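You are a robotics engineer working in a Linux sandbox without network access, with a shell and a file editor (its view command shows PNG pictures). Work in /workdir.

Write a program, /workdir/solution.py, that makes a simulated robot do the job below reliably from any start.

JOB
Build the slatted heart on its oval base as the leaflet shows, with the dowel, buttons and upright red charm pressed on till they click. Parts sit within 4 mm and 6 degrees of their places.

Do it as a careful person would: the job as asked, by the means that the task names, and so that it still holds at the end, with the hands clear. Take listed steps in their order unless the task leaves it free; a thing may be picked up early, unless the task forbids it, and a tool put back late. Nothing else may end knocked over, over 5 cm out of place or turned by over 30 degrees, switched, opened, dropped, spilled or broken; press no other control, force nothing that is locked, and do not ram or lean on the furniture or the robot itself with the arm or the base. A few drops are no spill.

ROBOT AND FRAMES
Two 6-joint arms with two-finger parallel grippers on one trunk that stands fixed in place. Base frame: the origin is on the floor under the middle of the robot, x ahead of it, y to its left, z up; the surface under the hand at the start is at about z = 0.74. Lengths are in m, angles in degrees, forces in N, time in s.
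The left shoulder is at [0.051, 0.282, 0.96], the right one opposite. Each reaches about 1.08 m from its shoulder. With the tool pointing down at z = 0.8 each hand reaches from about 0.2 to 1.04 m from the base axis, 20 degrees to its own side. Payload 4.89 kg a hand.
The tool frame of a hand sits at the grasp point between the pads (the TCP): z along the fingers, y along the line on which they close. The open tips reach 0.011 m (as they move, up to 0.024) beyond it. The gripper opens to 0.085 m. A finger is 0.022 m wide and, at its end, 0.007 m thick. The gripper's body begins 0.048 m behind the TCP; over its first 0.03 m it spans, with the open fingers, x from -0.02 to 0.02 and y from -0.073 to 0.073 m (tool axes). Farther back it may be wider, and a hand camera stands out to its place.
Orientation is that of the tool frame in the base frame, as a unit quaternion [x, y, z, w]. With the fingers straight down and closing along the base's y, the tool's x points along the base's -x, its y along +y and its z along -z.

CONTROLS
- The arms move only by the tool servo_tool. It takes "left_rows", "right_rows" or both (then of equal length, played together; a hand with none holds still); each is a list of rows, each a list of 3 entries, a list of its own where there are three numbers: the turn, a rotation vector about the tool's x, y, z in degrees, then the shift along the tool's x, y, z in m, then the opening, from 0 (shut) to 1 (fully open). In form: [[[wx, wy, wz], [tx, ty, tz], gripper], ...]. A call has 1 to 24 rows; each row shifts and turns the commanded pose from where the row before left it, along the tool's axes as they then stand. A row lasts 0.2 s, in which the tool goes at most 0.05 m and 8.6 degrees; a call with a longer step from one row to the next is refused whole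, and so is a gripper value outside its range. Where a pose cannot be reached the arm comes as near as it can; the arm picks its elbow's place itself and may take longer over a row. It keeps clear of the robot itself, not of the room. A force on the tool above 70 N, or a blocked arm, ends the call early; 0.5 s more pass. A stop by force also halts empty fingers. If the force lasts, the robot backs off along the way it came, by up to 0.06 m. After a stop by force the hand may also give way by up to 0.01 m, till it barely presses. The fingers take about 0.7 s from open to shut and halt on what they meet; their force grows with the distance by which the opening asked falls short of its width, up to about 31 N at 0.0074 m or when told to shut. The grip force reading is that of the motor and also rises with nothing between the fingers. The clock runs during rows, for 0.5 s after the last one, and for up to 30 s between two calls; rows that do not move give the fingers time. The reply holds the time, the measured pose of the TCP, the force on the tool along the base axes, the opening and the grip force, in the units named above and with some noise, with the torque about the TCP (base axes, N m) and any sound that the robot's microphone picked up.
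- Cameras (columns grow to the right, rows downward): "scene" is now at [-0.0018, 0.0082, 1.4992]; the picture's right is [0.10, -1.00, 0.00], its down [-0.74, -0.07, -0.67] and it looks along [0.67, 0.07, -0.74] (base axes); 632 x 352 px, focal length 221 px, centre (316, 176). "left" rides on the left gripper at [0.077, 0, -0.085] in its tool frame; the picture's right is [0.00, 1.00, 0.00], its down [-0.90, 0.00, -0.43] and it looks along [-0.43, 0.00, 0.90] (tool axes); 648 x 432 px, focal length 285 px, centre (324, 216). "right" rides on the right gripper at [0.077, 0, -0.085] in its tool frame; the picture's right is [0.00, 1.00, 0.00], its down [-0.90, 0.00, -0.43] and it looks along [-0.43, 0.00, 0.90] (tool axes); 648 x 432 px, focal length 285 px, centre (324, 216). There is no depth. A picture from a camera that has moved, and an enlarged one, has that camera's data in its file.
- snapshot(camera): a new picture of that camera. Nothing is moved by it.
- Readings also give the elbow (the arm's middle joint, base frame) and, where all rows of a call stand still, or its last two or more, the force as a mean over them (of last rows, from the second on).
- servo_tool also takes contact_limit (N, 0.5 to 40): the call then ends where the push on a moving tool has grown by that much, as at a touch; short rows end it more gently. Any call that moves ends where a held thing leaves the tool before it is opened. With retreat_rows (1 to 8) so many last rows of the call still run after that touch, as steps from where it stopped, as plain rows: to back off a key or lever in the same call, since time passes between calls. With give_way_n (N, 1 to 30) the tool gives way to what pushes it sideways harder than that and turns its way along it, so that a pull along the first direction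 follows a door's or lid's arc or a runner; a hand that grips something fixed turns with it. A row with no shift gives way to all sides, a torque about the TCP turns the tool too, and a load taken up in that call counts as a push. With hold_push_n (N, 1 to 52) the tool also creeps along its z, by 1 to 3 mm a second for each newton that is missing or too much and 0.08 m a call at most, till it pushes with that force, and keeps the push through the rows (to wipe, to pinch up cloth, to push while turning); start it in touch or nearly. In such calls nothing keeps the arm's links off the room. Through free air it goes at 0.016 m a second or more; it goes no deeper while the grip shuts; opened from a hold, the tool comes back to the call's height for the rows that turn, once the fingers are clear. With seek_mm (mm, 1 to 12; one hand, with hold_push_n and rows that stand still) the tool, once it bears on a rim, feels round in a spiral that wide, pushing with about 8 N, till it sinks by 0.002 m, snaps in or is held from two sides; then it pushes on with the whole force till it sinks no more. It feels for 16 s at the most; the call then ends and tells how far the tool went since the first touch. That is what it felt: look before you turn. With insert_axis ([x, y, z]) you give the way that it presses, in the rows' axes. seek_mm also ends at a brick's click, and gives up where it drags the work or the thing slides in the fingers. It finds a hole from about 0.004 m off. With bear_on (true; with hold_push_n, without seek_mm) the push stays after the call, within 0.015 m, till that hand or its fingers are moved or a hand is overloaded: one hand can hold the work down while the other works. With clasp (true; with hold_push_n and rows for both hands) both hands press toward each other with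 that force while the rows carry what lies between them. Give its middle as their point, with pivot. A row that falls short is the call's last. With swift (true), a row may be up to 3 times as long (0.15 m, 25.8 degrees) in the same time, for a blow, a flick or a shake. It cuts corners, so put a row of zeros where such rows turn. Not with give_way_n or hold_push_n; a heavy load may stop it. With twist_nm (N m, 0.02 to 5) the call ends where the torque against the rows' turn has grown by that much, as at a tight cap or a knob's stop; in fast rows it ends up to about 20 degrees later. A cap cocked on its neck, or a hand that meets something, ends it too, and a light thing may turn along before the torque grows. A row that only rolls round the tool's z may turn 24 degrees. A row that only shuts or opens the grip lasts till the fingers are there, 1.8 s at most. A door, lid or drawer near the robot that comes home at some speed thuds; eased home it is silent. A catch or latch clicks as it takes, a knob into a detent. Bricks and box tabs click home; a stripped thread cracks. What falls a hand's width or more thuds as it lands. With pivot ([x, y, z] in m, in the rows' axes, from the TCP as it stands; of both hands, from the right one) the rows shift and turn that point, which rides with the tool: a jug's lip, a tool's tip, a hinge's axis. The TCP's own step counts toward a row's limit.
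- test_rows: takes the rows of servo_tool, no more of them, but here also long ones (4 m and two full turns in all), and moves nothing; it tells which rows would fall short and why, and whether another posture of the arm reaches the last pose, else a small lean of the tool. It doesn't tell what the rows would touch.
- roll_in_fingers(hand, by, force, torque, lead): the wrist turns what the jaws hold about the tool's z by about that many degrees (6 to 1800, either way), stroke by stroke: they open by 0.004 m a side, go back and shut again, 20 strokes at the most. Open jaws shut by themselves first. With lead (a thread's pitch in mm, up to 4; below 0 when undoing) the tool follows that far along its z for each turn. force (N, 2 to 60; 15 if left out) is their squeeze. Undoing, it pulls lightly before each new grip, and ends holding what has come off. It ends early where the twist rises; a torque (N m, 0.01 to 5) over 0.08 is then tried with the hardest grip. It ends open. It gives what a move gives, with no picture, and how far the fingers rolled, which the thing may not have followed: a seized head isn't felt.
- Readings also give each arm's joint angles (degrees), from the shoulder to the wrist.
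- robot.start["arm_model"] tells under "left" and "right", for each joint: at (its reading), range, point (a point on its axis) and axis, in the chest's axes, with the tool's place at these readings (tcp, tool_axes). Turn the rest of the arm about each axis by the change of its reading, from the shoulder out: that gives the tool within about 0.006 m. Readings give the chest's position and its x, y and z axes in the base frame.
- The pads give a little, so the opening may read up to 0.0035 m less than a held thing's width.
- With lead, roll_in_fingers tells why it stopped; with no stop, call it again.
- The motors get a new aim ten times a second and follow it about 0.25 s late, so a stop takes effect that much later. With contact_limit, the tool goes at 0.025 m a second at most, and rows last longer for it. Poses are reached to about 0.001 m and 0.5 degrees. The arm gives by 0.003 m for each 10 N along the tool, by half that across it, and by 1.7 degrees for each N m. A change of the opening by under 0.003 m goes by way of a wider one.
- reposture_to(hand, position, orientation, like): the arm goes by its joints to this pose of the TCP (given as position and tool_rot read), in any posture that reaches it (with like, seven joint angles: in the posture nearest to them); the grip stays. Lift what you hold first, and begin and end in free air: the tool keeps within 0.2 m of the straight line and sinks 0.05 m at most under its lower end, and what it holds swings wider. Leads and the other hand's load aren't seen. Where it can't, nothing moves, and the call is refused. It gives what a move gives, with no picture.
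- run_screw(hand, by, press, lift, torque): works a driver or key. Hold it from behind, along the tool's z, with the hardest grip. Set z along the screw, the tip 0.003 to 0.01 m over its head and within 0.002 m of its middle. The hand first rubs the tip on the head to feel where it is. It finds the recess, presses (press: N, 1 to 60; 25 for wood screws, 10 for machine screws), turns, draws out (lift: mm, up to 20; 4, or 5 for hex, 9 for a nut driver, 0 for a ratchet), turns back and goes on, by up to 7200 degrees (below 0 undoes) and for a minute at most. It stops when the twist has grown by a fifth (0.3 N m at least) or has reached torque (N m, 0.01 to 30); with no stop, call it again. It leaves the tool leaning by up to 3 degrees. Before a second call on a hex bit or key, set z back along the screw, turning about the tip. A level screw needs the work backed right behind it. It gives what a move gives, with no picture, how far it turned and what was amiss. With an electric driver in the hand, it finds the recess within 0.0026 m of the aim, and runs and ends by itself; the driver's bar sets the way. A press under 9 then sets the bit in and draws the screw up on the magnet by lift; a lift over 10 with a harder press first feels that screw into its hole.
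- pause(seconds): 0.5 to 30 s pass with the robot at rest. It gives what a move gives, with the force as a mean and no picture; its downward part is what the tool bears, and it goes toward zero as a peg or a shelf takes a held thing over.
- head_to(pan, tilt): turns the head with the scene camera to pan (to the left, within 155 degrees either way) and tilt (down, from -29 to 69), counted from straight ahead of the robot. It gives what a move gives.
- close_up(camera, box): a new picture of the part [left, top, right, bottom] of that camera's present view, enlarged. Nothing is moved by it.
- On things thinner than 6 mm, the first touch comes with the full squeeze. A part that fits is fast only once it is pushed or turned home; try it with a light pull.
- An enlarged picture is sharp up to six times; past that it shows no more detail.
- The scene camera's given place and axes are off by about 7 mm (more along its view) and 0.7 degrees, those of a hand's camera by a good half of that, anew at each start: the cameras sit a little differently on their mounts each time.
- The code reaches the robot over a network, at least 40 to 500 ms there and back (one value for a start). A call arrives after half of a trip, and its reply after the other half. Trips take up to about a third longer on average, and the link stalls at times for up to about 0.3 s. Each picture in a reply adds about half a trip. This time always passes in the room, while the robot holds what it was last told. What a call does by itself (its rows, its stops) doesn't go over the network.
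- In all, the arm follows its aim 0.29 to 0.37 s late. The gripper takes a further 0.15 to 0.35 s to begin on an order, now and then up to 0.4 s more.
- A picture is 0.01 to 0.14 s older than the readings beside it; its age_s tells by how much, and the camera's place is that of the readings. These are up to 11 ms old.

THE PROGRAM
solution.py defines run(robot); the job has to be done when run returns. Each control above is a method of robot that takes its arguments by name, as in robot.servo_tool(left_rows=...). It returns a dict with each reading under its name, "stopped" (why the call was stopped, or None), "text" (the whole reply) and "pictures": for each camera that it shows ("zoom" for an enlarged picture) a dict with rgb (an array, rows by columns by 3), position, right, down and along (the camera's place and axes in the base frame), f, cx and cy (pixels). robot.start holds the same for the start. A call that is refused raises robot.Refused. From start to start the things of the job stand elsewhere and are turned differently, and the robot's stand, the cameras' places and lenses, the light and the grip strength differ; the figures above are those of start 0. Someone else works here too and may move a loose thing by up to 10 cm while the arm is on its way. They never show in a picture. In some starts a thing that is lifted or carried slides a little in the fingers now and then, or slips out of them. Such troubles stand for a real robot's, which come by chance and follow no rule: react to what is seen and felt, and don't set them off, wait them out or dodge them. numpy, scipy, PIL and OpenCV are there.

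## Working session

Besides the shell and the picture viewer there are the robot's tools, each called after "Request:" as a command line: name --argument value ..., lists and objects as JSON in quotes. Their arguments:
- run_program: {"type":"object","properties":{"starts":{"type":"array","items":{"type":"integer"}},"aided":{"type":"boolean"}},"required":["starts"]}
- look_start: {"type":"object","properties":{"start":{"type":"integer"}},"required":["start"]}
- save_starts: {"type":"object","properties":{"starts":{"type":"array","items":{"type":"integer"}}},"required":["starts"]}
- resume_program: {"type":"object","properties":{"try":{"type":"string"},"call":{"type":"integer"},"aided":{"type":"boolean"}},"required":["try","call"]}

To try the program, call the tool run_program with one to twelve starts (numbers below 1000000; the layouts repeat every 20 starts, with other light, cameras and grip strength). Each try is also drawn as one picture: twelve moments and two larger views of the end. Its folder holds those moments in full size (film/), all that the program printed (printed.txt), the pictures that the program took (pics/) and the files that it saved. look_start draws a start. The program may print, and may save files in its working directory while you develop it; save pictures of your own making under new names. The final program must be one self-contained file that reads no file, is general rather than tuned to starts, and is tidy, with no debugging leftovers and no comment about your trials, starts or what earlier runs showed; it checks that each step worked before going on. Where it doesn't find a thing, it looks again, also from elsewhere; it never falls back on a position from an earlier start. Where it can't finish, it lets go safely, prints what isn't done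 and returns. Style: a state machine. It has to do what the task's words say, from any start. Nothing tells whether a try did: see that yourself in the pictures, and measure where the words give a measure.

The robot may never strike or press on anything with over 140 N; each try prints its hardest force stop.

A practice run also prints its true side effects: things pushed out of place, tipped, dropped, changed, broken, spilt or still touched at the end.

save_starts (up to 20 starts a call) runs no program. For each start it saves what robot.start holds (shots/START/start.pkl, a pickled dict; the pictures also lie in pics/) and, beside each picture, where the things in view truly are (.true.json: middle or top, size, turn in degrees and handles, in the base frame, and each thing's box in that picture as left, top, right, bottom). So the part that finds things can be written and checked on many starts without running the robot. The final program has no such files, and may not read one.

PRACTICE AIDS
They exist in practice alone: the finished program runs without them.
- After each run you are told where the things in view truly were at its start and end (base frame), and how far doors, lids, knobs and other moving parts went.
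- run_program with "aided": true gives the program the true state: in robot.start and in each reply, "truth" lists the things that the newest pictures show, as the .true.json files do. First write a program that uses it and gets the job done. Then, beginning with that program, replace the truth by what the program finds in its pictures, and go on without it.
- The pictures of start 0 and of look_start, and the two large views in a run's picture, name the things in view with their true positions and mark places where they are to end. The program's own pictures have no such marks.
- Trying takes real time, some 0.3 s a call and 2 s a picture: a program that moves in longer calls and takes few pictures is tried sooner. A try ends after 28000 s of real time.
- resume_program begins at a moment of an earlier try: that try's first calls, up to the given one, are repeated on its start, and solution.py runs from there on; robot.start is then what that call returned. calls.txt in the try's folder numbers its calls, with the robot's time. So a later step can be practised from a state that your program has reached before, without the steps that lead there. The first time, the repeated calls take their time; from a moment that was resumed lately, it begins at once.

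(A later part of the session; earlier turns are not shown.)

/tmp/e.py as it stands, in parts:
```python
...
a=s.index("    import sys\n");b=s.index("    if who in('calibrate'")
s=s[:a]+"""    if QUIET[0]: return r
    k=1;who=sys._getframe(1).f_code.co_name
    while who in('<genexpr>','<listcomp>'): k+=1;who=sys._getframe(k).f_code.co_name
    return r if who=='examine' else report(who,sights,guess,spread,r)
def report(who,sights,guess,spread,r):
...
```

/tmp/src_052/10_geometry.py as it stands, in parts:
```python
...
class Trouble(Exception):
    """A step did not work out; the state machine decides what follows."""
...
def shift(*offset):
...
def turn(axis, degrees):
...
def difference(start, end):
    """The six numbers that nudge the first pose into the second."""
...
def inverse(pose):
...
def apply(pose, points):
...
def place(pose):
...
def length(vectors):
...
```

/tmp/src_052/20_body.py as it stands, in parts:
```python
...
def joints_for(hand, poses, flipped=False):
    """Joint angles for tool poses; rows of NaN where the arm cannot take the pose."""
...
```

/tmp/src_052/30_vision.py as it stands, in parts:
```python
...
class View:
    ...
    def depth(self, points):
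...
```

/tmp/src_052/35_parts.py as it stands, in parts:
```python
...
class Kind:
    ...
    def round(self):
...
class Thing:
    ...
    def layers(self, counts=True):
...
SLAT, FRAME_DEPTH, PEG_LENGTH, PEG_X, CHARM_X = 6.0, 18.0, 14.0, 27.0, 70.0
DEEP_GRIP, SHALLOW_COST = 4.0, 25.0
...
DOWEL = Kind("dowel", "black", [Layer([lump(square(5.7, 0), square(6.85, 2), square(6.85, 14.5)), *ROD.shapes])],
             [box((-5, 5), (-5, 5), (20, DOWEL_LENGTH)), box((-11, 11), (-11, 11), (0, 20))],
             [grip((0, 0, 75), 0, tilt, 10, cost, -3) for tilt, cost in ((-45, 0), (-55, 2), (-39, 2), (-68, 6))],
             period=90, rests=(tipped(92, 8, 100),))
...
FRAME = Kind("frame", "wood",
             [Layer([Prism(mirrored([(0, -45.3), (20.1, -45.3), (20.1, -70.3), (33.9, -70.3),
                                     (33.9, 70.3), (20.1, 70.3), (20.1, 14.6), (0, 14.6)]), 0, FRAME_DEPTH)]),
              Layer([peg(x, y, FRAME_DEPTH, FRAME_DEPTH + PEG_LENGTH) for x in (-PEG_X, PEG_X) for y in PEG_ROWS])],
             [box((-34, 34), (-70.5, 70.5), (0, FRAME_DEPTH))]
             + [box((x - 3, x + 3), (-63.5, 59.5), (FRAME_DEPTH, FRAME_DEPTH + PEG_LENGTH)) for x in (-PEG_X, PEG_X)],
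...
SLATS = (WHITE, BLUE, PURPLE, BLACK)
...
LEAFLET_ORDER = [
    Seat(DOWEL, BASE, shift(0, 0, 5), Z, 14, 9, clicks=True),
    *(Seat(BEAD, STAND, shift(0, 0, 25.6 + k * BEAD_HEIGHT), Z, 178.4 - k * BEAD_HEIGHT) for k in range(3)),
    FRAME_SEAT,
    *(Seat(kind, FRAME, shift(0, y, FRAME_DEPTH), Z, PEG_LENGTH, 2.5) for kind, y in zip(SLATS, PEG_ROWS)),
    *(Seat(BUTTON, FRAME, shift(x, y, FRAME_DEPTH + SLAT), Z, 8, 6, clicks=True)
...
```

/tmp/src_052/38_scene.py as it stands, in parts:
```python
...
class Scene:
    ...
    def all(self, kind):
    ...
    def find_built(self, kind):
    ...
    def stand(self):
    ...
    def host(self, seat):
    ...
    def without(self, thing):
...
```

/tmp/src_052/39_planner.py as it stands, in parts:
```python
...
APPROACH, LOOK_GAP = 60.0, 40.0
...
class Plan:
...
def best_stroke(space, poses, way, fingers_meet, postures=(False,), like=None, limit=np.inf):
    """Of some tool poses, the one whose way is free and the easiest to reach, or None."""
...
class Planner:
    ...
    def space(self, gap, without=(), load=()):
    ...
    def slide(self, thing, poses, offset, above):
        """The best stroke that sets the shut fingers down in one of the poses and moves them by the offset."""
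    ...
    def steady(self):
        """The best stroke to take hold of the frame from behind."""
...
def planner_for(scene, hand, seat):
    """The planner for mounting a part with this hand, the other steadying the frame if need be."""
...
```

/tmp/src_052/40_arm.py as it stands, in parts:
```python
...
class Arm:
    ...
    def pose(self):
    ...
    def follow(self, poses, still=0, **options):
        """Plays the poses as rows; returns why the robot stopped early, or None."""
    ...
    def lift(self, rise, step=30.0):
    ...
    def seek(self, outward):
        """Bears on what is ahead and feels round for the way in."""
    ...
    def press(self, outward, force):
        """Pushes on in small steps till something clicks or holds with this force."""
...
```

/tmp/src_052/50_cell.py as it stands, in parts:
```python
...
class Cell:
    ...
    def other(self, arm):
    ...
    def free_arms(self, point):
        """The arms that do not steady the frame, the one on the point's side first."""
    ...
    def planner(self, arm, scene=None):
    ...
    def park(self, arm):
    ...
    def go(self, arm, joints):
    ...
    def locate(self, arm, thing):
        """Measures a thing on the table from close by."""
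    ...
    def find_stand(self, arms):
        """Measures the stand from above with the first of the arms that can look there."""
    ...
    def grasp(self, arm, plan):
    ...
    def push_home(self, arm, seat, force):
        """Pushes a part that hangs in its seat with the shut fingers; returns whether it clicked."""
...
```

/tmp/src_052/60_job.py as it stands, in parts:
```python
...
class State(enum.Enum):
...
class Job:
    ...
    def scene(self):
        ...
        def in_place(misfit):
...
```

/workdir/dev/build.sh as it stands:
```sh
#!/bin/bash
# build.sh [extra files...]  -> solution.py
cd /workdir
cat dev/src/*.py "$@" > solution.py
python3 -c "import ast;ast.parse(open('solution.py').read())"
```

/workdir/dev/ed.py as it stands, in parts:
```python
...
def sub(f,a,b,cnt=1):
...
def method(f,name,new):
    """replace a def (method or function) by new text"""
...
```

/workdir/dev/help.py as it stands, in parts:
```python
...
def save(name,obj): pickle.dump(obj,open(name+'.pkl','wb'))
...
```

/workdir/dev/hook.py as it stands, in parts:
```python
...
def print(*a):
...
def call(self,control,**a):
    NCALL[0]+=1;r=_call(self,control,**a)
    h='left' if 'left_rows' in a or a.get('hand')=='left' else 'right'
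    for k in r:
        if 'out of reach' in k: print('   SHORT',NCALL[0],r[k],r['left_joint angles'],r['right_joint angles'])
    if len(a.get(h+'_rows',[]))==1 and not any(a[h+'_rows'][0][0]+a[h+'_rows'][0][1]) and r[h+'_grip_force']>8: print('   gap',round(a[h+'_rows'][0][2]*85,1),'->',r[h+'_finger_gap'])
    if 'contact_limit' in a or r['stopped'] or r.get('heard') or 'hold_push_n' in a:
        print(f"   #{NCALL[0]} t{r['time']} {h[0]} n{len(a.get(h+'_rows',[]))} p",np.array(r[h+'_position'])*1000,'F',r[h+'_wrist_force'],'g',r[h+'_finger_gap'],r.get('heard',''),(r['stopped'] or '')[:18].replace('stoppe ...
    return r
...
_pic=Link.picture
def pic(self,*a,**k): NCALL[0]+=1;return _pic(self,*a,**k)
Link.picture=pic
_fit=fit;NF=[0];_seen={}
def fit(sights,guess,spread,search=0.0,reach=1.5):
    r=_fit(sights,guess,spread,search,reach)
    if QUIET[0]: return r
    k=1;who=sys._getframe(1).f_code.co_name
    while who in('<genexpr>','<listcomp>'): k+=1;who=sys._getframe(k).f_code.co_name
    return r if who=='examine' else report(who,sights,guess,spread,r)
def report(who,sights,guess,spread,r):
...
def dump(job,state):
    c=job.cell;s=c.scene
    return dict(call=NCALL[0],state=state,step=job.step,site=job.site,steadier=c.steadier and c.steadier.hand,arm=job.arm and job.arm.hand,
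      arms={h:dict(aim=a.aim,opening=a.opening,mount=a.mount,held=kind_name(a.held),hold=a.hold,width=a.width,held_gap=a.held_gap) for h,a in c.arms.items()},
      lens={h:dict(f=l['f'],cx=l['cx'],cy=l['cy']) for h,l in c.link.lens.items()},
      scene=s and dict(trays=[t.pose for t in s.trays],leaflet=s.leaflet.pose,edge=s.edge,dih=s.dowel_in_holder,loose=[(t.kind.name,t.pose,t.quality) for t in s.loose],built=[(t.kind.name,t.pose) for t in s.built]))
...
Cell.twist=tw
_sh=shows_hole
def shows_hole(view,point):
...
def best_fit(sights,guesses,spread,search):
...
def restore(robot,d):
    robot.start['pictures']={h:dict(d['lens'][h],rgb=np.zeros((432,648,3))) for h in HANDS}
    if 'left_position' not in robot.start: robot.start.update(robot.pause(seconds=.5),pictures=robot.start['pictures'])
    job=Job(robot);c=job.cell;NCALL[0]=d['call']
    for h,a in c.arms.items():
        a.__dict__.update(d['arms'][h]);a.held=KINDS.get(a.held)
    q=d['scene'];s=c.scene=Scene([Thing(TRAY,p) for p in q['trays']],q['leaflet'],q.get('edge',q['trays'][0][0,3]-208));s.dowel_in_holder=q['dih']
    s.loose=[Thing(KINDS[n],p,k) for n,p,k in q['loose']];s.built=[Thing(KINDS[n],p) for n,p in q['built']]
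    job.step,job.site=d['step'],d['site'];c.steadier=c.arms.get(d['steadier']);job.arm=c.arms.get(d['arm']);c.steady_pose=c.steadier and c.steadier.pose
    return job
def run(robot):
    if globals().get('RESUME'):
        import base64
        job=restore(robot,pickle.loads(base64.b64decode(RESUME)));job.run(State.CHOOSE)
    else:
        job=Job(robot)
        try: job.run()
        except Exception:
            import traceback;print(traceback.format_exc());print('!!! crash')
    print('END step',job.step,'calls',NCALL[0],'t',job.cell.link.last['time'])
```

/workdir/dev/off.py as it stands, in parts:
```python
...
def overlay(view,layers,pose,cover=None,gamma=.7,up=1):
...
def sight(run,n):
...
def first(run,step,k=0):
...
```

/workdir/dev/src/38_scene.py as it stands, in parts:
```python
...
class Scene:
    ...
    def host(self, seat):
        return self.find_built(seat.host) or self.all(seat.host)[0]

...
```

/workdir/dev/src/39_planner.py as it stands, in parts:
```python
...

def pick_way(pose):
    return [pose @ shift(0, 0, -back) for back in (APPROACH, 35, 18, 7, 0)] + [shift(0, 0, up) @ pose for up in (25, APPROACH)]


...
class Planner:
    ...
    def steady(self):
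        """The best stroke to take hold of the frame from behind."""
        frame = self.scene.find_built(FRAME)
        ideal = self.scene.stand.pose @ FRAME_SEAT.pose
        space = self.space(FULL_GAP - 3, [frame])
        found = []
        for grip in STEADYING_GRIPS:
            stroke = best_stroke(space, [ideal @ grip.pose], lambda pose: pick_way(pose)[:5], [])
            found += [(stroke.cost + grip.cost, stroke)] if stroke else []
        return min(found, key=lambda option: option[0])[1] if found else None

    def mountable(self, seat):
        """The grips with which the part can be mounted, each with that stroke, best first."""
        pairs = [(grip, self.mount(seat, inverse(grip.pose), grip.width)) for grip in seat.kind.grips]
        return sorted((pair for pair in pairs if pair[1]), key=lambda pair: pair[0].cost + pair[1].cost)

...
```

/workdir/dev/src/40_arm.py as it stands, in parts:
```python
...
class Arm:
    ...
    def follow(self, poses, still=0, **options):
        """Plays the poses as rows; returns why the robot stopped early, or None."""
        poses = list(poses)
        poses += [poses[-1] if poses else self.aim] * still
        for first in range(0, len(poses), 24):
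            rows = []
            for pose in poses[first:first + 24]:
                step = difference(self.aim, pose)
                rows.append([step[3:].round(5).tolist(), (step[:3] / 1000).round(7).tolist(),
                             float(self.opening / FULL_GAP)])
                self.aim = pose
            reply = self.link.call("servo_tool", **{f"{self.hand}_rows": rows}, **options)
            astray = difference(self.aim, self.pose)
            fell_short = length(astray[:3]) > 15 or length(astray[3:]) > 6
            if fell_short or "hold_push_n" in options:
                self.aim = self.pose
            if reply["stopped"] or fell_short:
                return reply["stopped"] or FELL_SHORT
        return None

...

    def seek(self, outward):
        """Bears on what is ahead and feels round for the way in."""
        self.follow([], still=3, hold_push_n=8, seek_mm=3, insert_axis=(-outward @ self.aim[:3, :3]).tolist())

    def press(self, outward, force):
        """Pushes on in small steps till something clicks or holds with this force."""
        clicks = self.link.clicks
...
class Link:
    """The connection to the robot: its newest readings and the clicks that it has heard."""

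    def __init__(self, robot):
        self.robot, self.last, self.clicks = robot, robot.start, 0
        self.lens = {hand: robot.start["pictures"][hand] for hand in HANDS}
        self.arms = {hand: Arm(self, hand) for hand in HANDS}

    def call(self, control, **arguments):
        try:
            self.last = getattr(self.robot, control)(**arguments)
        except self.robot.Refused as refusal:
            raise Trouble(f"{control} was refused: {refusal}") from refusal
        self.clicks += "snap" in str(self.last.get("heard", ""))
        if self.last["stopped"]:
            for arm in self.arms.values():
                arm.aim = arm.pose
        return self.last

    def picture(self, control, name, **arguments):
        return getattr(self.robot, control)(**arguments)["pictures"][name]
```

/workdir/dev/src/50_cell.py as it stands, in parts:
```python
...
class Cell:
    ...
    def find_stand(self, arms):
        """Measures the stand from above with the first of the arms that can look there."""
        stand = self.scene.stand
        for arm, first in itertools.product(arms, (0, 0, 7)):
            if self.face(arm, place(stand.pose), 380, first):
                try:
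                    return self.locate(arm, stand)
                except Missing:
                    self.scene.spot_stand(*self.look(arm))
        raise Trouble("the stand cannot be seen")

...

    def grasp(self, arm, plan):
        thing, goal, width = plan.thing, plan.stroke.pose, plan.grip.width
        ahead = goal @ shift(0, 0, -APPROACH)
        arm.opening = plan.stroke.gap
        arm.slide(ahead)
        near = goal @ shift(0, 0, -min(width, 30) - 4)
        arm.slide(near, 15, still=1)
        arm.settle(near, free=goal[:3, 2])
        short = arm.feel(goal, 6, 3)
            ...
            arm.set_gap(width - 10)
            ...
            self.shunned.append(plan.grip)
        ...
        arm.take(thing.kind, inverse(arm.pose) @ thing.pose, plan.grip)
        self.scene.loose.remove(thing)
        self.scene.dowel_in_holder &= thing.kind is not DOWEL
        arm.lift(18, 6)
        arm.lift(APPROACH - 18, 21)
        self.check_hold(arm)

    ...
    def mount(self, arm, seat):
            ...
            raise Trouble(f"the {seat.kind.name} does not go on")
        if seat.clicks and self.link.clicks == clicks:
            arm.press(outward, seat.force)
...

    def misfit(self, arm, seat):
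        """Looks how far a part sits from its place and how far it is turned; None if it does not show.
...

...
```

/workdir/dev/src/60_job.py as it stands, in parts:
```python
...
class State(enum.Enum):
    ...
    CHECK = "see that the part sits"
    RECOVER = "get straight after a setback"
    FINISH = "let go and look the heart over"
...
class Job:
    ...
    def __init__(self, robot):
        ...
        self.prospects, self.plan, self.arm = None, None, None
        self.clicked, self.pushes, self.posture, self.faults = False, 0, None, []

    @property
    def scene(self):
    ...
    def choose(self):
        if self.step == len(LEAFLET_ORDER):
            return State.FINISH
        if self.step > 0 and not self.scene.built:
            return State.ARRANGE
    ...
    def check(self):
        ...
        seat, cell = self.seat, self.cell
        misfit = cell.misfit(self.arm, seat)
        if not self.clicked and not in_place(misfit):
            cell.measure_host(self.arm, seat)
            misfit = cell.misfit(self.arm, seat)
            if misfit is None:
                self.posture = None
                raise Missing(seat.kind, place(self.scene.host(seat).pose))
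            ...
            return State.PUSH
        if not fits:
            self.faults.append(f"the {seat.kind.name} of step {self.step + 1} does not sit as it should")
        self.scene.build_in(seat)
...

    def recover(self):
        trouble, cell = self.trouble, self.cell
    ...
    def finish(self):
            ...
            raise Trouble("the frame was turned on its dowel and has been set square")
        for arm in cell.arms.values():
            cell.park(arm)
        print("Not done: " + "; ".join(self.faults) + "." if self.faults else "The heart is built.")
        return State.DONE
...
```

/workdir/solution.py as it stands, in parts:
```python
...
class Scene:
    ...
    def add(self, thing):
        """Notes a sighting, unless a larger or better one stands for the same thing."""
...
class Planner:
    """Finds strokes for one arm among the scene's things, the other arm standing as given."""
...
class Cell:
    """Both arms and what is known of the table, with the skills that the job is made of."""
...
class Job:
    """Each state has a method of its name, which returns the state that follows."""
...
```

```bash
cd /workdir; cat > /tmp/e1.py <<'E'
exec(open('/workdir/dev/ed.py').read())
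# sounds
sub('40','''    """The connection to the robot: its newest readings and the clicks that it has heard."""''','''    """The connection to the robot: its newest readings, and how many joints it has heard
    snap shut and not pop open again."""''')
sub('40','''        try:
            self.last = getattr(self.robot, control)(**arguments)
        except self.robot.Refused as refusal:
            raise Trouble(f"{control} was refused: {refusal}") from refusal
        self.clicks += "snap" in str(self.last.get("heard", ""))
        if self.last["stopped"]:''','''        self.last = self.ask(control, arguments)
        if self.last["stopped"]:''')
sub('40','''        return getattr(self.robot, control)(**arguments)["pictures"][name]
''','''        return self.ask(control, arguments)["pictures"][name]

    def ask(self, control, arguments):
        try:
            reply = getattr(self.robot, control)(**arguments)
        except self.robot.Refused as refusal:
            raise Trouble(f"{control} was refused: {refusal}") from refusal
        heard = str(reply.get("heard", ""))
        self.clicks += heard.count("snap") - heard.count("pop")
        return reply
''')
# ease after a seek
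sub('40','''            if fell_short or "hold_push_n" in options:''','''            if fell_short or "hold_push_n" in options or "give_way_n" in options:''')
method('40','seek','''    def seek(self, outward):
        """Bears on what is ahead and feels round for the way in; then yields till nothing is strained."""
        self.follow([], still=3, hold_push_n=8, seek_mm=3, insert_axis=(-outward @ self.aim[:3, :3]).tolist())
        if length(self.force) > 3.5:
            self.follow([], still=8, give_way_n=1.5)
''')
sub('50','''        if seat.clicks and self.link.clicks == clicks:''','''        if seat.clicks and self.link.clicks <= clicks:''')
sub('38','''        return self.find_built(seat.host) or self.all(seat.host)[0]''','''        return self.find_built(seat.host) or (self.all(seat.host) or [self.stand])[0]''')
# find_stand tells which arm
sub('50','''        """Measures the stand from above with the first of the arms that can look there."""''','''        """Measures the stand from above with the first of the arms that can look there; returns that arm."""''')
sub('50','''                    return self.locate(arm, stand)
''','''                    self.locate(arm, stand)
                    return arm
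''')
sub('50','''    def misfit(self, arm, seat):''','''    def press_dowel(self, seat):
        """Presses the dowel into the base: on its top, or by the frame once that is on it."""
        if self.scene.find_built(FRAME):
            self.steady(self.steadier or self.arms["right"])
            self.steadier.press(Z, seat.force)
            self.steadier.slide(self.steady_pose, 2, still=1)
        else:
            self.push_home(self.find_stand(self.free_arms(place(self.scene.stand.pose))), seat, seat.force)

    def unhook(self, arm, seat):
        """Takes a slat back into the hand if it hangs from one peg only; returns whether it did."""
        seated = self.scene.host(seat).pose @ seat.pose
        view = arm.view()
        cover = self.cover(arm, view, view.depth(place(seated)) - 30)
        fits = {x: best_fit([(view, Thing(seat.kind, shift(-x, 0, 0)).layers(), cover)],
                            [seated @ shift(x, 0, 6) @ turn(Z, np.sign(x) * angle) for angle in range(8, 112, 4)],
                            (1, 1, 4, 1.5, 1.5, 5), 0) for x in (-PEG_X, PEG_X)}
        peg_x, found = max(fits.items(), key=lambda item: item[1].support)
        if found.support < 0.6 or length(difference(seated, found.pose)[3:]) < 5:
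            return False
        plan = self.planner(arm).unhook(Thing(seat.kind, found.pose @ shift(-peg_x, 0, 0)), seat, peg_x, arm.joints)
        if not plan:
            raise Trouble(f"the {seat.kind.name} hangs out of reach")
        arm.opening = plan.stroke.gap
        self.go(arm, plan.stroke.joints)
        try:
            self.grasp(arm, plan, seated[:3, 2])
        except Missing as missing:
            raise Trouble(f"the {seat.kind.name} was not caught") from missing
        return True

    def misfit(self, arm, seat):''')
sub('50','''    def grasp(self, arm, plan):
''','''    def grasp(self, arm, plan, away=Z):
''')
sub('50','''        self.scene.loose.remove(thing)
        self.scene.dowel_in_holder &= thing.kind is not DOWEL
        arm.lift(18, 6)
        arm.lift(APPROACH - 18, 21)
''','''        self.scene.loose = self.scene.without(thing).loose
        self.scene.dowel_in_holder &= thing.kind is not DOWEL
        arm.slide(shift(18 * away) @ arm.aim, 6)
        arm.slide(shift((APPROACH - 18) * away) @ arm.aim, 21)
''')
sub('39','''    def mountable(self, seat):''','''    def unhook(self, slat, seat, peg_x, like):
        """The best plan to take a slat that hangs from one peg, with a grip just beyond that peg if there is one."""
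        plans = []
        for grip, mount in self.mountable(seat):
            stroke = grip.cost < SHALLOW_COST and best_stroke(
                self.space(grip.width + 11), [slat.pose @ grip.pose], reach_way, [], (False, True), like)
            if stroke:
                cost = grip.cost + mount.cost + stroke.cost + abs(grip.pose[0, 3] - 1.7 * peg_x) / 3
                plans.append(Plan(slat, self.hand, grip, stroke, cost))
        return min(plans, key=lambda plan: plan.cost, default=None)

    def mountable(self, seat):''')
sub('39','''lambda pose: pick_way(pose)[:5], [])''','''reach_way, [])''')
sub('39','''def pick_way(pose):
    return [pose @ shift(0, 0, -back) for back in (APPROACH, 35, 18, 7, 0)] + [shift(0, 0, up) @ pose for up in (25, APPROACH)]
''','''def reach_way(pose):
    return [pose @ shift(0, 0, -back) for back in (APPROACH, 35, 18, 7, 0)]


def pick_way(pose):
    return reach_way(pose) + [shift(0, 0, up) @ pose for up in (25, APPROACH)]
''')
# job
sub('60','''    RECOVER = ''','''    REFASTEN = "press a part home that has come unclicked"
    RECOVER = ''')
sub('60','''        self.clicked, self.pushes, self.posture, self.faults = False, 0, None, []
''','''        self.clicked, self.pushes, self.posture, self.faults = False, 0, None, []
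        self.fastened, self.suspects, self.clicks_due = [], None, 0
''')
sub('60','''        if self.step == len(LEAFLET_ORDER):
            return State.FINISH
        if self.step > 0''','''        if self.cell.link.clicks < self.clicks_due and not self.arm.held:
            return State.REFASTEN
        self.suspects = None
        if self.step == len(LEAFLET_ORDER):
            return State.FINISH
        if self.step > 0''')
sub('60','''            misfit = cell.misfit(self.arm, seat)
            if misfit is None:
''','''            misfit = cell.misfit(self.arm, seat)
            if seat.kind in SLATS and not in_place(misfit) and cell.unhook(self.arm, seat):
                self.setbacks, self.posture = self.setbacks + 1, None
                return State.MOUNT
            if misfit is None:
''')
sub('60','''        if not fits:
            self.faults.append(''','''        if seat.clicks:
            self.fastened.append((seat, self.arm, self.posture))
            self.clicks_due += 1
        elif not fits:
            self.faults.append(''')
sub('60','''    def recover(self):''','''    def refasten(self):
        """A click is lacking: presses the parts that have one again, the latest first, till it is heard."""
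        cell = self.cell
        if self.suspects is None:
            self.suspects = list(self.fastened)
        if not self.suspects:
            self.clicks_due = cell.link.clicks
            self.faults.append("a part has not clicked home")
            return State.CHOOSE
        seat, arm, posture = self.suspects.pop()
        if seat.kind is DOWEL:
            cell.press_dowel(seat)
        else:
            cell.steady(cell.other(arm))
            cell.go(arm, posture)
            cell.push_home(arm, seat, seat.force + 2)
        return State.CHOOSE

    def recover(self):''')
sub('60','''        for arm in cell.arms.values():
            cell.park(arm)
        print(''','''        if cell.link.clicks < self.clicks_due:
            return State.REFASTEN
        for arm in cell.arms.values():
            cell.park(arm)
        print(''')
E
python3 /tmp/e1.py; cat > /tmp/t1.py <<'E'
exec(open('/workdir/dev/off.py').read())
s,d=first('053_74',7)
v,L,cover,dd=sight('053_74',46)
seat=LEAFLET_ORDER[7];seated=dd['guess'];t=time.time()
fits={x: best_fit([(v, Thing(seat.kind, shift(-x, 0, 0)).layers(), cover)],
   [seated @ shift(x, 0, 6) @ turn(Z, np.sign(x) * angle) for angle in range(8, 112, 4)],(1, 1, 4, 1.5, 1.5, 5), 0) for x in (-PEG_X, PEG_X)}
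for x,f in fits.items(): print(x,f.support,difference(seated@shift(x,0,0),f.pose))
print(time.time()-t)
x,f=max(fits.items(),key=lambda i:i[1].support)
slat=Thing(seat.kind,f.pose@shift(-x,0,0))
Image.fromarray(overlay(v,seat.kind.layers,slat.pose,cover)).save('/workdir/pics/m.png')
pl=planner_for(s,'left',seat);t=time.time()
like=joints_for('left',v.tool)[0];print(like,joints_for('left',v.tool,True)[0])
for ang in (10,30,65,90):
  for px in(27,-27):
    sl=Thing(seat.kind,seated@shift(px,0,6)@turn(Z,np.sign(px)*ang)@shift(-px,0,0))
    p=pl.unhook(sl,seat,px,like);print(ang,px,p and (place(p.grip.pose),round(p.cost),p.stroke.joints),time.time()-t)
E
python3 /tmp/t1.py
```

```text
-27.0 0.26037735849056604 [   0.24    0.15    3.23   -0.02   -0.05 -109.14]
27.0 0.6795580110497238 [-0.74 -0.15  2.16 -0.56 -0.07 63.21]
1.234712839126587
[ 49.26  46.14 124.08 259.08 138.77  89.51] [  49.26   16.83  122.8    48.49 -138.77  -90.49]
10 27 (array([39.08,  0.05, 21.21]), 38, array([ 45.91,  47.35, 125.08, 264.5 , 124.46,  98.6 ])) 0.37738871574401855
10 -27 (array([-4.92,  0.05, 21.21]), 35, array([ 40.5 ,  43.76, 133.49, 264.48, 119.04,  81.55])) 0.7603321075439453
30 27 (array([39.08,  0.05, 21.21]), 45, array([  46.57,   17.97,  127.32,   62.26, -126.32,  -64.71])) 1.1272976398468018
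30 -27 (array([-48.92,   0.05,  21.21]), 27, array([ 35.53,  36.25, 140.54, 259.79, 115.32,  63.53])) 1.500964641571045
65 27 (array([44.  ,  0.05, 19.65]), 39, array([  51.96,   19.17,  115.99,   44.59, -142.35,  -24.64])) 1.8653109073638916
65 -27 (array([-48.92,   0.05,  21.21]), 27, array([ 41.04,  29.56, 137.39, 243.12, 125.51,  33.57])) 2.2358999252319336
90 27 (array([39.08,  0.05, 21.21]), 45, array([  50.83,   24.29,  124.46,   76.96, -139.75,  -14.19])) 2.5827977657318115
90 -27 (array([-48.92,   0.05,  21.21]), 27, array([ 45.41,  29.26, 133.01, 234.83, 134.48,  12.32])) 2.923687219619751
```

View /workdir/pics/m.png

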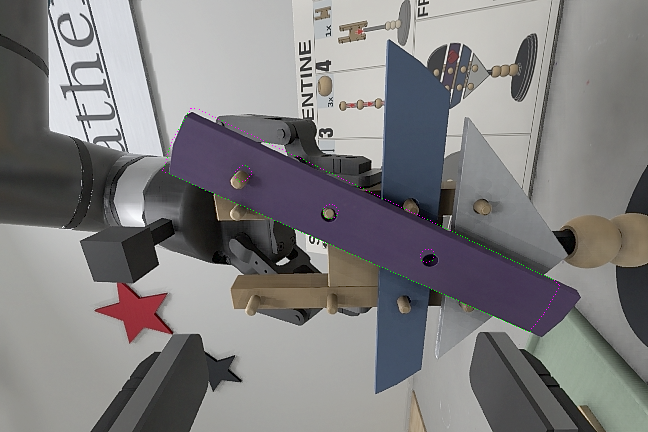

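```bash
cd /workdir; cat > /tmp/t1.py <<'E'
exec(open('/workdir/dev/off.py').read())
v,L,cover,dd=sight('053_74',46)
seat=LEAFLET_ORDER[7];seated=dd['guess'];t=time.time()
def hanging(x):
    sights=[(v, Thing(seat.kind, shift(-x, 0, 0)).layers(), cover)]
    rough=best_fit(sights,[seated @ shift(x, 0, 6) @ turn(Z, np.sign(x) * angle) for angle in range(8, 112, 4)],(1, 1, 3, 1, 1, 5), 0)
    return best_fit(sights,[rough.pose@shift(0,0,z)@turn(Y,np.sign(x)*lean) for lean in (0,3,6,9) for z in (-3,0,3)],(1,1,3,2,3,2),0)
fits={x:hanging(x) for x in (-27,27)}
for x,f in fits.items(): print(x,f.support,difference(seated@shift(x,0,0),f.pose),f.doubt)
print(time.time()-t)
x,f=max(fits.items(),key=lambda i:i[1].support)
slat=Thing(seat.kind,f.pose@shift(-x,0,0))
Image.fromarray(overlay(v,seat.kind.layers,slat.pose,cover)).save('/workdir/pics/m.png')
print([apply(inverse(seated)@slat.pose,(x,0,0)) for x in (-100,0,44,100)])
E
python3 /tmp/t1.py
```

```text
-27 0.29056603773584905 [   1.03    0.31    4.38    0.46    0.87 -109.88] [0.41 0.58 1.01 1.51 0.91 0.48]
27 0.7724719101123596 [-2.41  1.13 -3.73 -2.96  2.97 64.5 ] [0.36 0.21 0.62 1.55 0.46 0.14]
1.5953867435455322
[array([ -29.96, -113.23,    4.86]), array([ 12.99, -23.18,  -1.91]), array([31.89, 16.44, -4.88]), array([55.95, 66.87, -8.67])]
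```

View /workdir/pics/m.png

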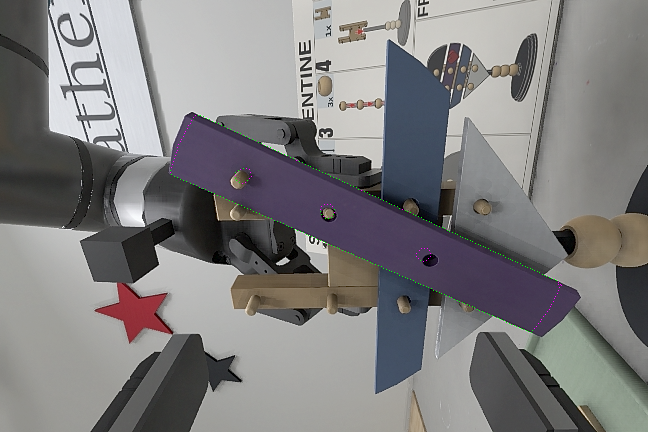

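```bash
cd /workdir; cat > /tmp/t1.py <<'E'
exec(open('/workdir/dev/off.py').read())
seat=LEAFLET_ORDER[7]
for n in (46,49):
  v,L,cover,dd=sight('053_74',n);seated=dd['guess'];t=time.time()
  def hanging(x):
    sights=[(v, Thing(seat.kind, shift(-x, 0, 0)).layers(), cover)]
    def pose(angle,out,lean): return seated @ shift(x, 0, out) @ turn(Z, np.sign(x) * angle)@turn(Y,np.sign(x)*lean)
    angle=max(range(8, 112, 3),key=lambda a: fit(sights,pose(a,6,3),(1, 1, 1, 1, 1, 3)).support)
    R=[(fit(sights,pose(angle,z,l),(1,1,2,2,2,2),0,2.5),z,l) for l in (0,3,6,9,12) for z in (0,4,8,12)]
    print(angle,[(z,l,round(f.support,2)) for f,z,l in R])
    return max(R,key=lambda r:r[0].support)[0]
  fits={x:hanging(x) for x in (-27,27)}
  for x,f in fits.items(): print(x,f.support,difference(seated@shift(x,0,0),f.pose),f.doubt)
  print(time.time()-t)
  x,f=max(fits.items(),key=lambda i:i[1].support)
  slat=Thing(seat.kind,f.pose@shift(-x,0,0))
  Image.fromarray(overlay(v,seat.kind.layers,slat.pose,cover)).save('/workdir/pics/m.png')
  print([apply(inverse(seated)@slat.pose,(x,0,0)) for x in (-100,0,44,100)])
E
python3 /tmp/t1.py
```

```text
107 [(0, 0, 0.25), (4, 0, 0.27), (8, 0, 0.18), (12, 0, 0.18), (0, 3, 0.27), (4, 3, 0.25), (8, 3, 0.22), (12, 3, 0.19), (0, 6, 0.25), (4, 6, 0.27), (8, 6, 0.27), (12, 6, 0.14), (0, 9, 0.22), (4, 9, 0.29), (8, 9, 0.23), (12, 9, 0.19), (0, 12, 0.23), (4, 12, 0.25), (8, 12, 0.27), (12, 12, 0.22)]
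65 [(0, 0, 0.36), (4, 0, 0.62), (8, 0, 0.63), (12, 0, 0.61), (0, 3, 0.55), (4, 3, 0.59), (8, 3, 0.46), (12, 3, 0.6), (0, 6, 0.61), (4, 6, 0.59), (8, 6, 0.97), (12, 6, 0.6), (0, 9, 0.62), (4, 9, 0.59), (8, 9, 0.61), (12, 9, 0.54), (0, 12, 0.64), (4, 12, 0.59), (8, 12, 0.52), (12, 12, 0.57)]
-27 0.29285714285714287 [   0.47   -0.35    4.97   -8.83   -5.12 -104.88] [0.34 0.42 0.71 1.46 0.88 0.47]
27 0.970108695652174 [ -0.21  -0.3    5.3  -16.06  -4.25  64.95] [0.17 0.15 0.25 0.55 0.19 0.12]
2.2360424995422363
[array([ -27.19, -114.77,   15.85]), array([ 15.31, -24.63,   7.54]), array([34.02, 15.03,  3.88]), array([57.82, 65.5 , -0.77])]
104 [(0, 0, 0.23), (4, 0, 0.21), (8, 0, 0.17), (12, 0, 0.2), (0, 3, 0.19), (4, 3, 0.26), (8, 3, 0.25), (12, 3, 0.2), (0, 6, 0.21), (4, 6, 0.26), (8, 6, 0.29), (12, 6, 0.2), (0, 9, 0.2), (4, 9, 0.3), (8, 9, 0.26), (12, 9, 0.18), (0, 12, 0.25), (4, 12, 0.25), (8, 12, 0.26), (12, 12, 0.26)]
65 [(0, 0, 0.6), (4, 0, 0.78), (8, 0, 0.78), (12, 0, 0.6), (0, 3, 0.77), (4, 3, 0.78), (8, 3, 0.97), (12, 3, 0.97), (0, 6, 0.62), (4, 6, 0.62), (8, 6, 0.97), (12, 6, 0.57), (0, 9, 0.78), (4, 9, 0.78), (8, 9, 0.57), (12, 9, 0.53), (0, 12, 0.61), (4, 12, 0.61), (8, 12, 0.55), (12, 12, 0.57)]
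-27 0.2992957746478873 [  -0.46   -0.51    5.36   -8.46   -5.75 -103.1 ] [0.36 0.51 0.82 1.37 0.79 0.46]
27 0.9732620320855615 [  0.42  -0.61   7.68 -14.57  -4.11  65.18] [0.16 0.15 0.24 0.54 0.18 0.11]
2.25580096244812
[array([ -26.04, -115.44,   16.88]), array([ 16.06, -25.02,   9.63]), array([34.58, 14.76,  6.44]), array([58.15, 65.39,  2.39])]
```

View /workdir/pics/m.png

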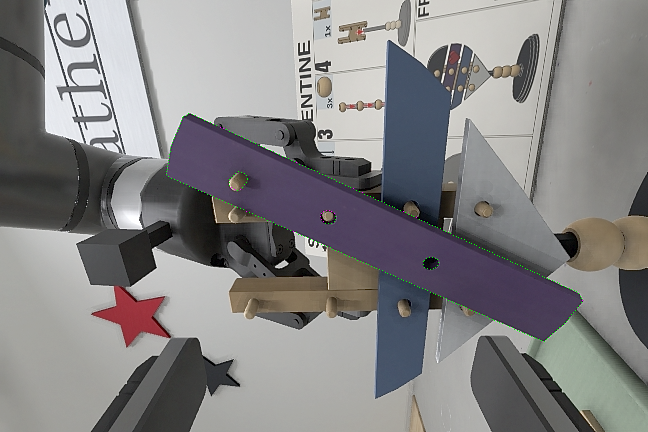

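```bash
cd /workdir; cat > /tmp/e2.py <<'E'
exec(open('/workdir/dev/ed.py').read())
method('50','unhook','''    def unhook(self, arm, seat):
        """Takes a slat back into the hand if it hangs from one peg only; returns whether it did."""
        seated = self.scene.host(seat).pose @ seat.pose
        view = arm.view()
        cover = self.cover(arm, view, view.depth(place(seated)) - 30)

        def hanging(x, angle, out=6, lean=3, spread=(1, 1, 1, 1, 1, 3), reach=1.5):
            guess = seated @ shift(x, 0, out) @ turn(Z, np.sign(x) * angle) @ turn(Y, np.sign(x) * lean)
            return fit([(view, Thing(seat.kind, shift(-x, 0, 0)).layers(), cover)], guess, spread, reach=reach)

        peg_x, swing = max(itertools.product((-PEG_X, PEG_X), range(5, 112, 3)), key=lambda way: hanging(*way).support)
        found = max((hanging(peg_x, swing, out, lean, (1, 1, 2, 4, 2, 2), 2.5) for out in (0, 4, 8, 12) for lean in (0, 3, 6, 9)),
                    key=lambda found: found.support)
        if found.support < 0.6 or abs(difference(seated, found.pose)[5]) < 4:
            return False
        plan = self.planner(arm).unhook(Thing(seat.kind, found.pose @ shift(-peg_x, 0, 0)), seat, peg_x, arm.joints)
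        if not plan:
            raise Trouble(f"the {seat.kind.name} hangs out of reach")
        arm.opening = plan.stroke.gap
        self.go(arm, plan.stroke.joints)
        try:
            self.grasp(arm, plan, seated[:3, 2])
        except Missing as missing:
            raise Trouble(f"the {seat.kind.name} was not caught") from missing
        return True
''')
E
python3 /tmp/e2.py
python3 - <<'E'
s=open('/workdir/dev/hook.py').read()
s=s.replace("return r if who=='examine' else","return r if who in('examine','hanging') else")
s=s.replace("if 'contact_limit' in a or r['stopped'] or r.get('heard') or 'hold_push_n' in a:","if 'contact_limit' in a or r['stopped'] or r.get('heard') or 'hold_push_n' in a or 'give_way_n' in a:")
s=s.replace("def pic(self,*a,**k): NCALL[0]+=1;return _pic(self,*a,**k)","""def pic(self,*a,**k):
    NCALL[0]+=1;c=self.clicks;r=_pic(self,*a,**k)
    if c!=self.clicks: print('   SOUND in a picture call',self.clicks-c)
    return r""")
s=s.replace("job.step,job.site=d['step'],d['site'];","job.step,job.site=d['step'],d['site'];job.clicks_due=c.link.clicks=d.get('clicks',0);job.fastened=[(LEAFLET_ORDER[k],c.arms[h],p) for k,h,p in d.get('fastened',[])];")
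s=s.replace("    return dict(call=NCALL[0],state=state,","    return dict(clicks=c.link.clicks,fastened=[(LEAFLET_ORDER.index(q),a.hand,p) for q,a,p in job.fastened],call=NCALL[0],state=state,")
s=s.replace("    print('END step',job.step,'calls',NCALL[0],","    print('END step',job.step,'clicks',job.cell.link.clicks,'calls',NCALL[0],")
s=s.replace("_sh=shows_hole","""_uh=Cell.unhook
def uh(self,*a):
    r=_uh(self,*a);print('unhook',r);return r
Cell.unhook=uh
_pu=Planner.unhook
def pu(self,slat,seat,x,like):
    r=_pu(self,slat,seat,x,like);print('hangs',x,difference(self.scene.host(seat).pose@seat.pose,slat.pose),r and (place(r.grip.pose),r.cost));return r
Planner.unhook=pu
_sh=shows_hole""")
open('/workdir/dev/hook.py','w').write(s)
E
cat > dev/inj1.py <<'E'
# ---- injected faults: lost clicks, offset slats, one-peg slats
import random
INJ=dict(done=set())
_ins=Cell.insert
def ins(self,arm,seat,goal,outward):
    k=LEAFLET_ORDER.index(seat)
    if seat.kind in SLATS and k not in INJ['done']:
        INJ['done'].add(k);seated=self.scene.host(seat).pose@seat.pose
        if k==INJ['hang']:
            x=random.choice((-27,27));print('INJECT one peg',x)
            m=seated@shift(x,0,0)@turn(Z,np.sign(x)*(14 if k!=8 else 9))@shift(-x,0,0)@inverse(seated)
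            goal=m@goal
        else:
            d=random.choice((-1,1))*random.uniform(1.5,2.6);print('INJECT offset',d)
            goal=shift(0,0,d)@goal
    return _ins(self,arm,seat,goal,outward)
Cell.insert=ins
_ch=Job.choose
def ch(self):
    if 'hang' not in INJ: INJ['hang']=random.choice((5,6,7,8));INJ['pop']=random.choice((1,3,5,7))
    if self.step==INJ['pop'] and 'p' not in INJ['done']:
        INJ['done'].add('p');self.cell.link.clicks-=1;print('INJECT pop')
    if self.step==11 and 'q' not in INJ['done']:
        INJ['done'].add('q');self.cell.link.clicks-=1;print('INJECT pop')
    if self.step==11 and self.cell.link.clicks>=self.clicks_due: return State.GIVE_UP
    return _ch(self)
Job.choose=ch
E
dev/build.sh dev/hook.py dev/inj1.py; python3 -c "
import os;os.chdir('/tmp');exec(open('/workdir/solution.py').read())"
```

```text
(no output)
```

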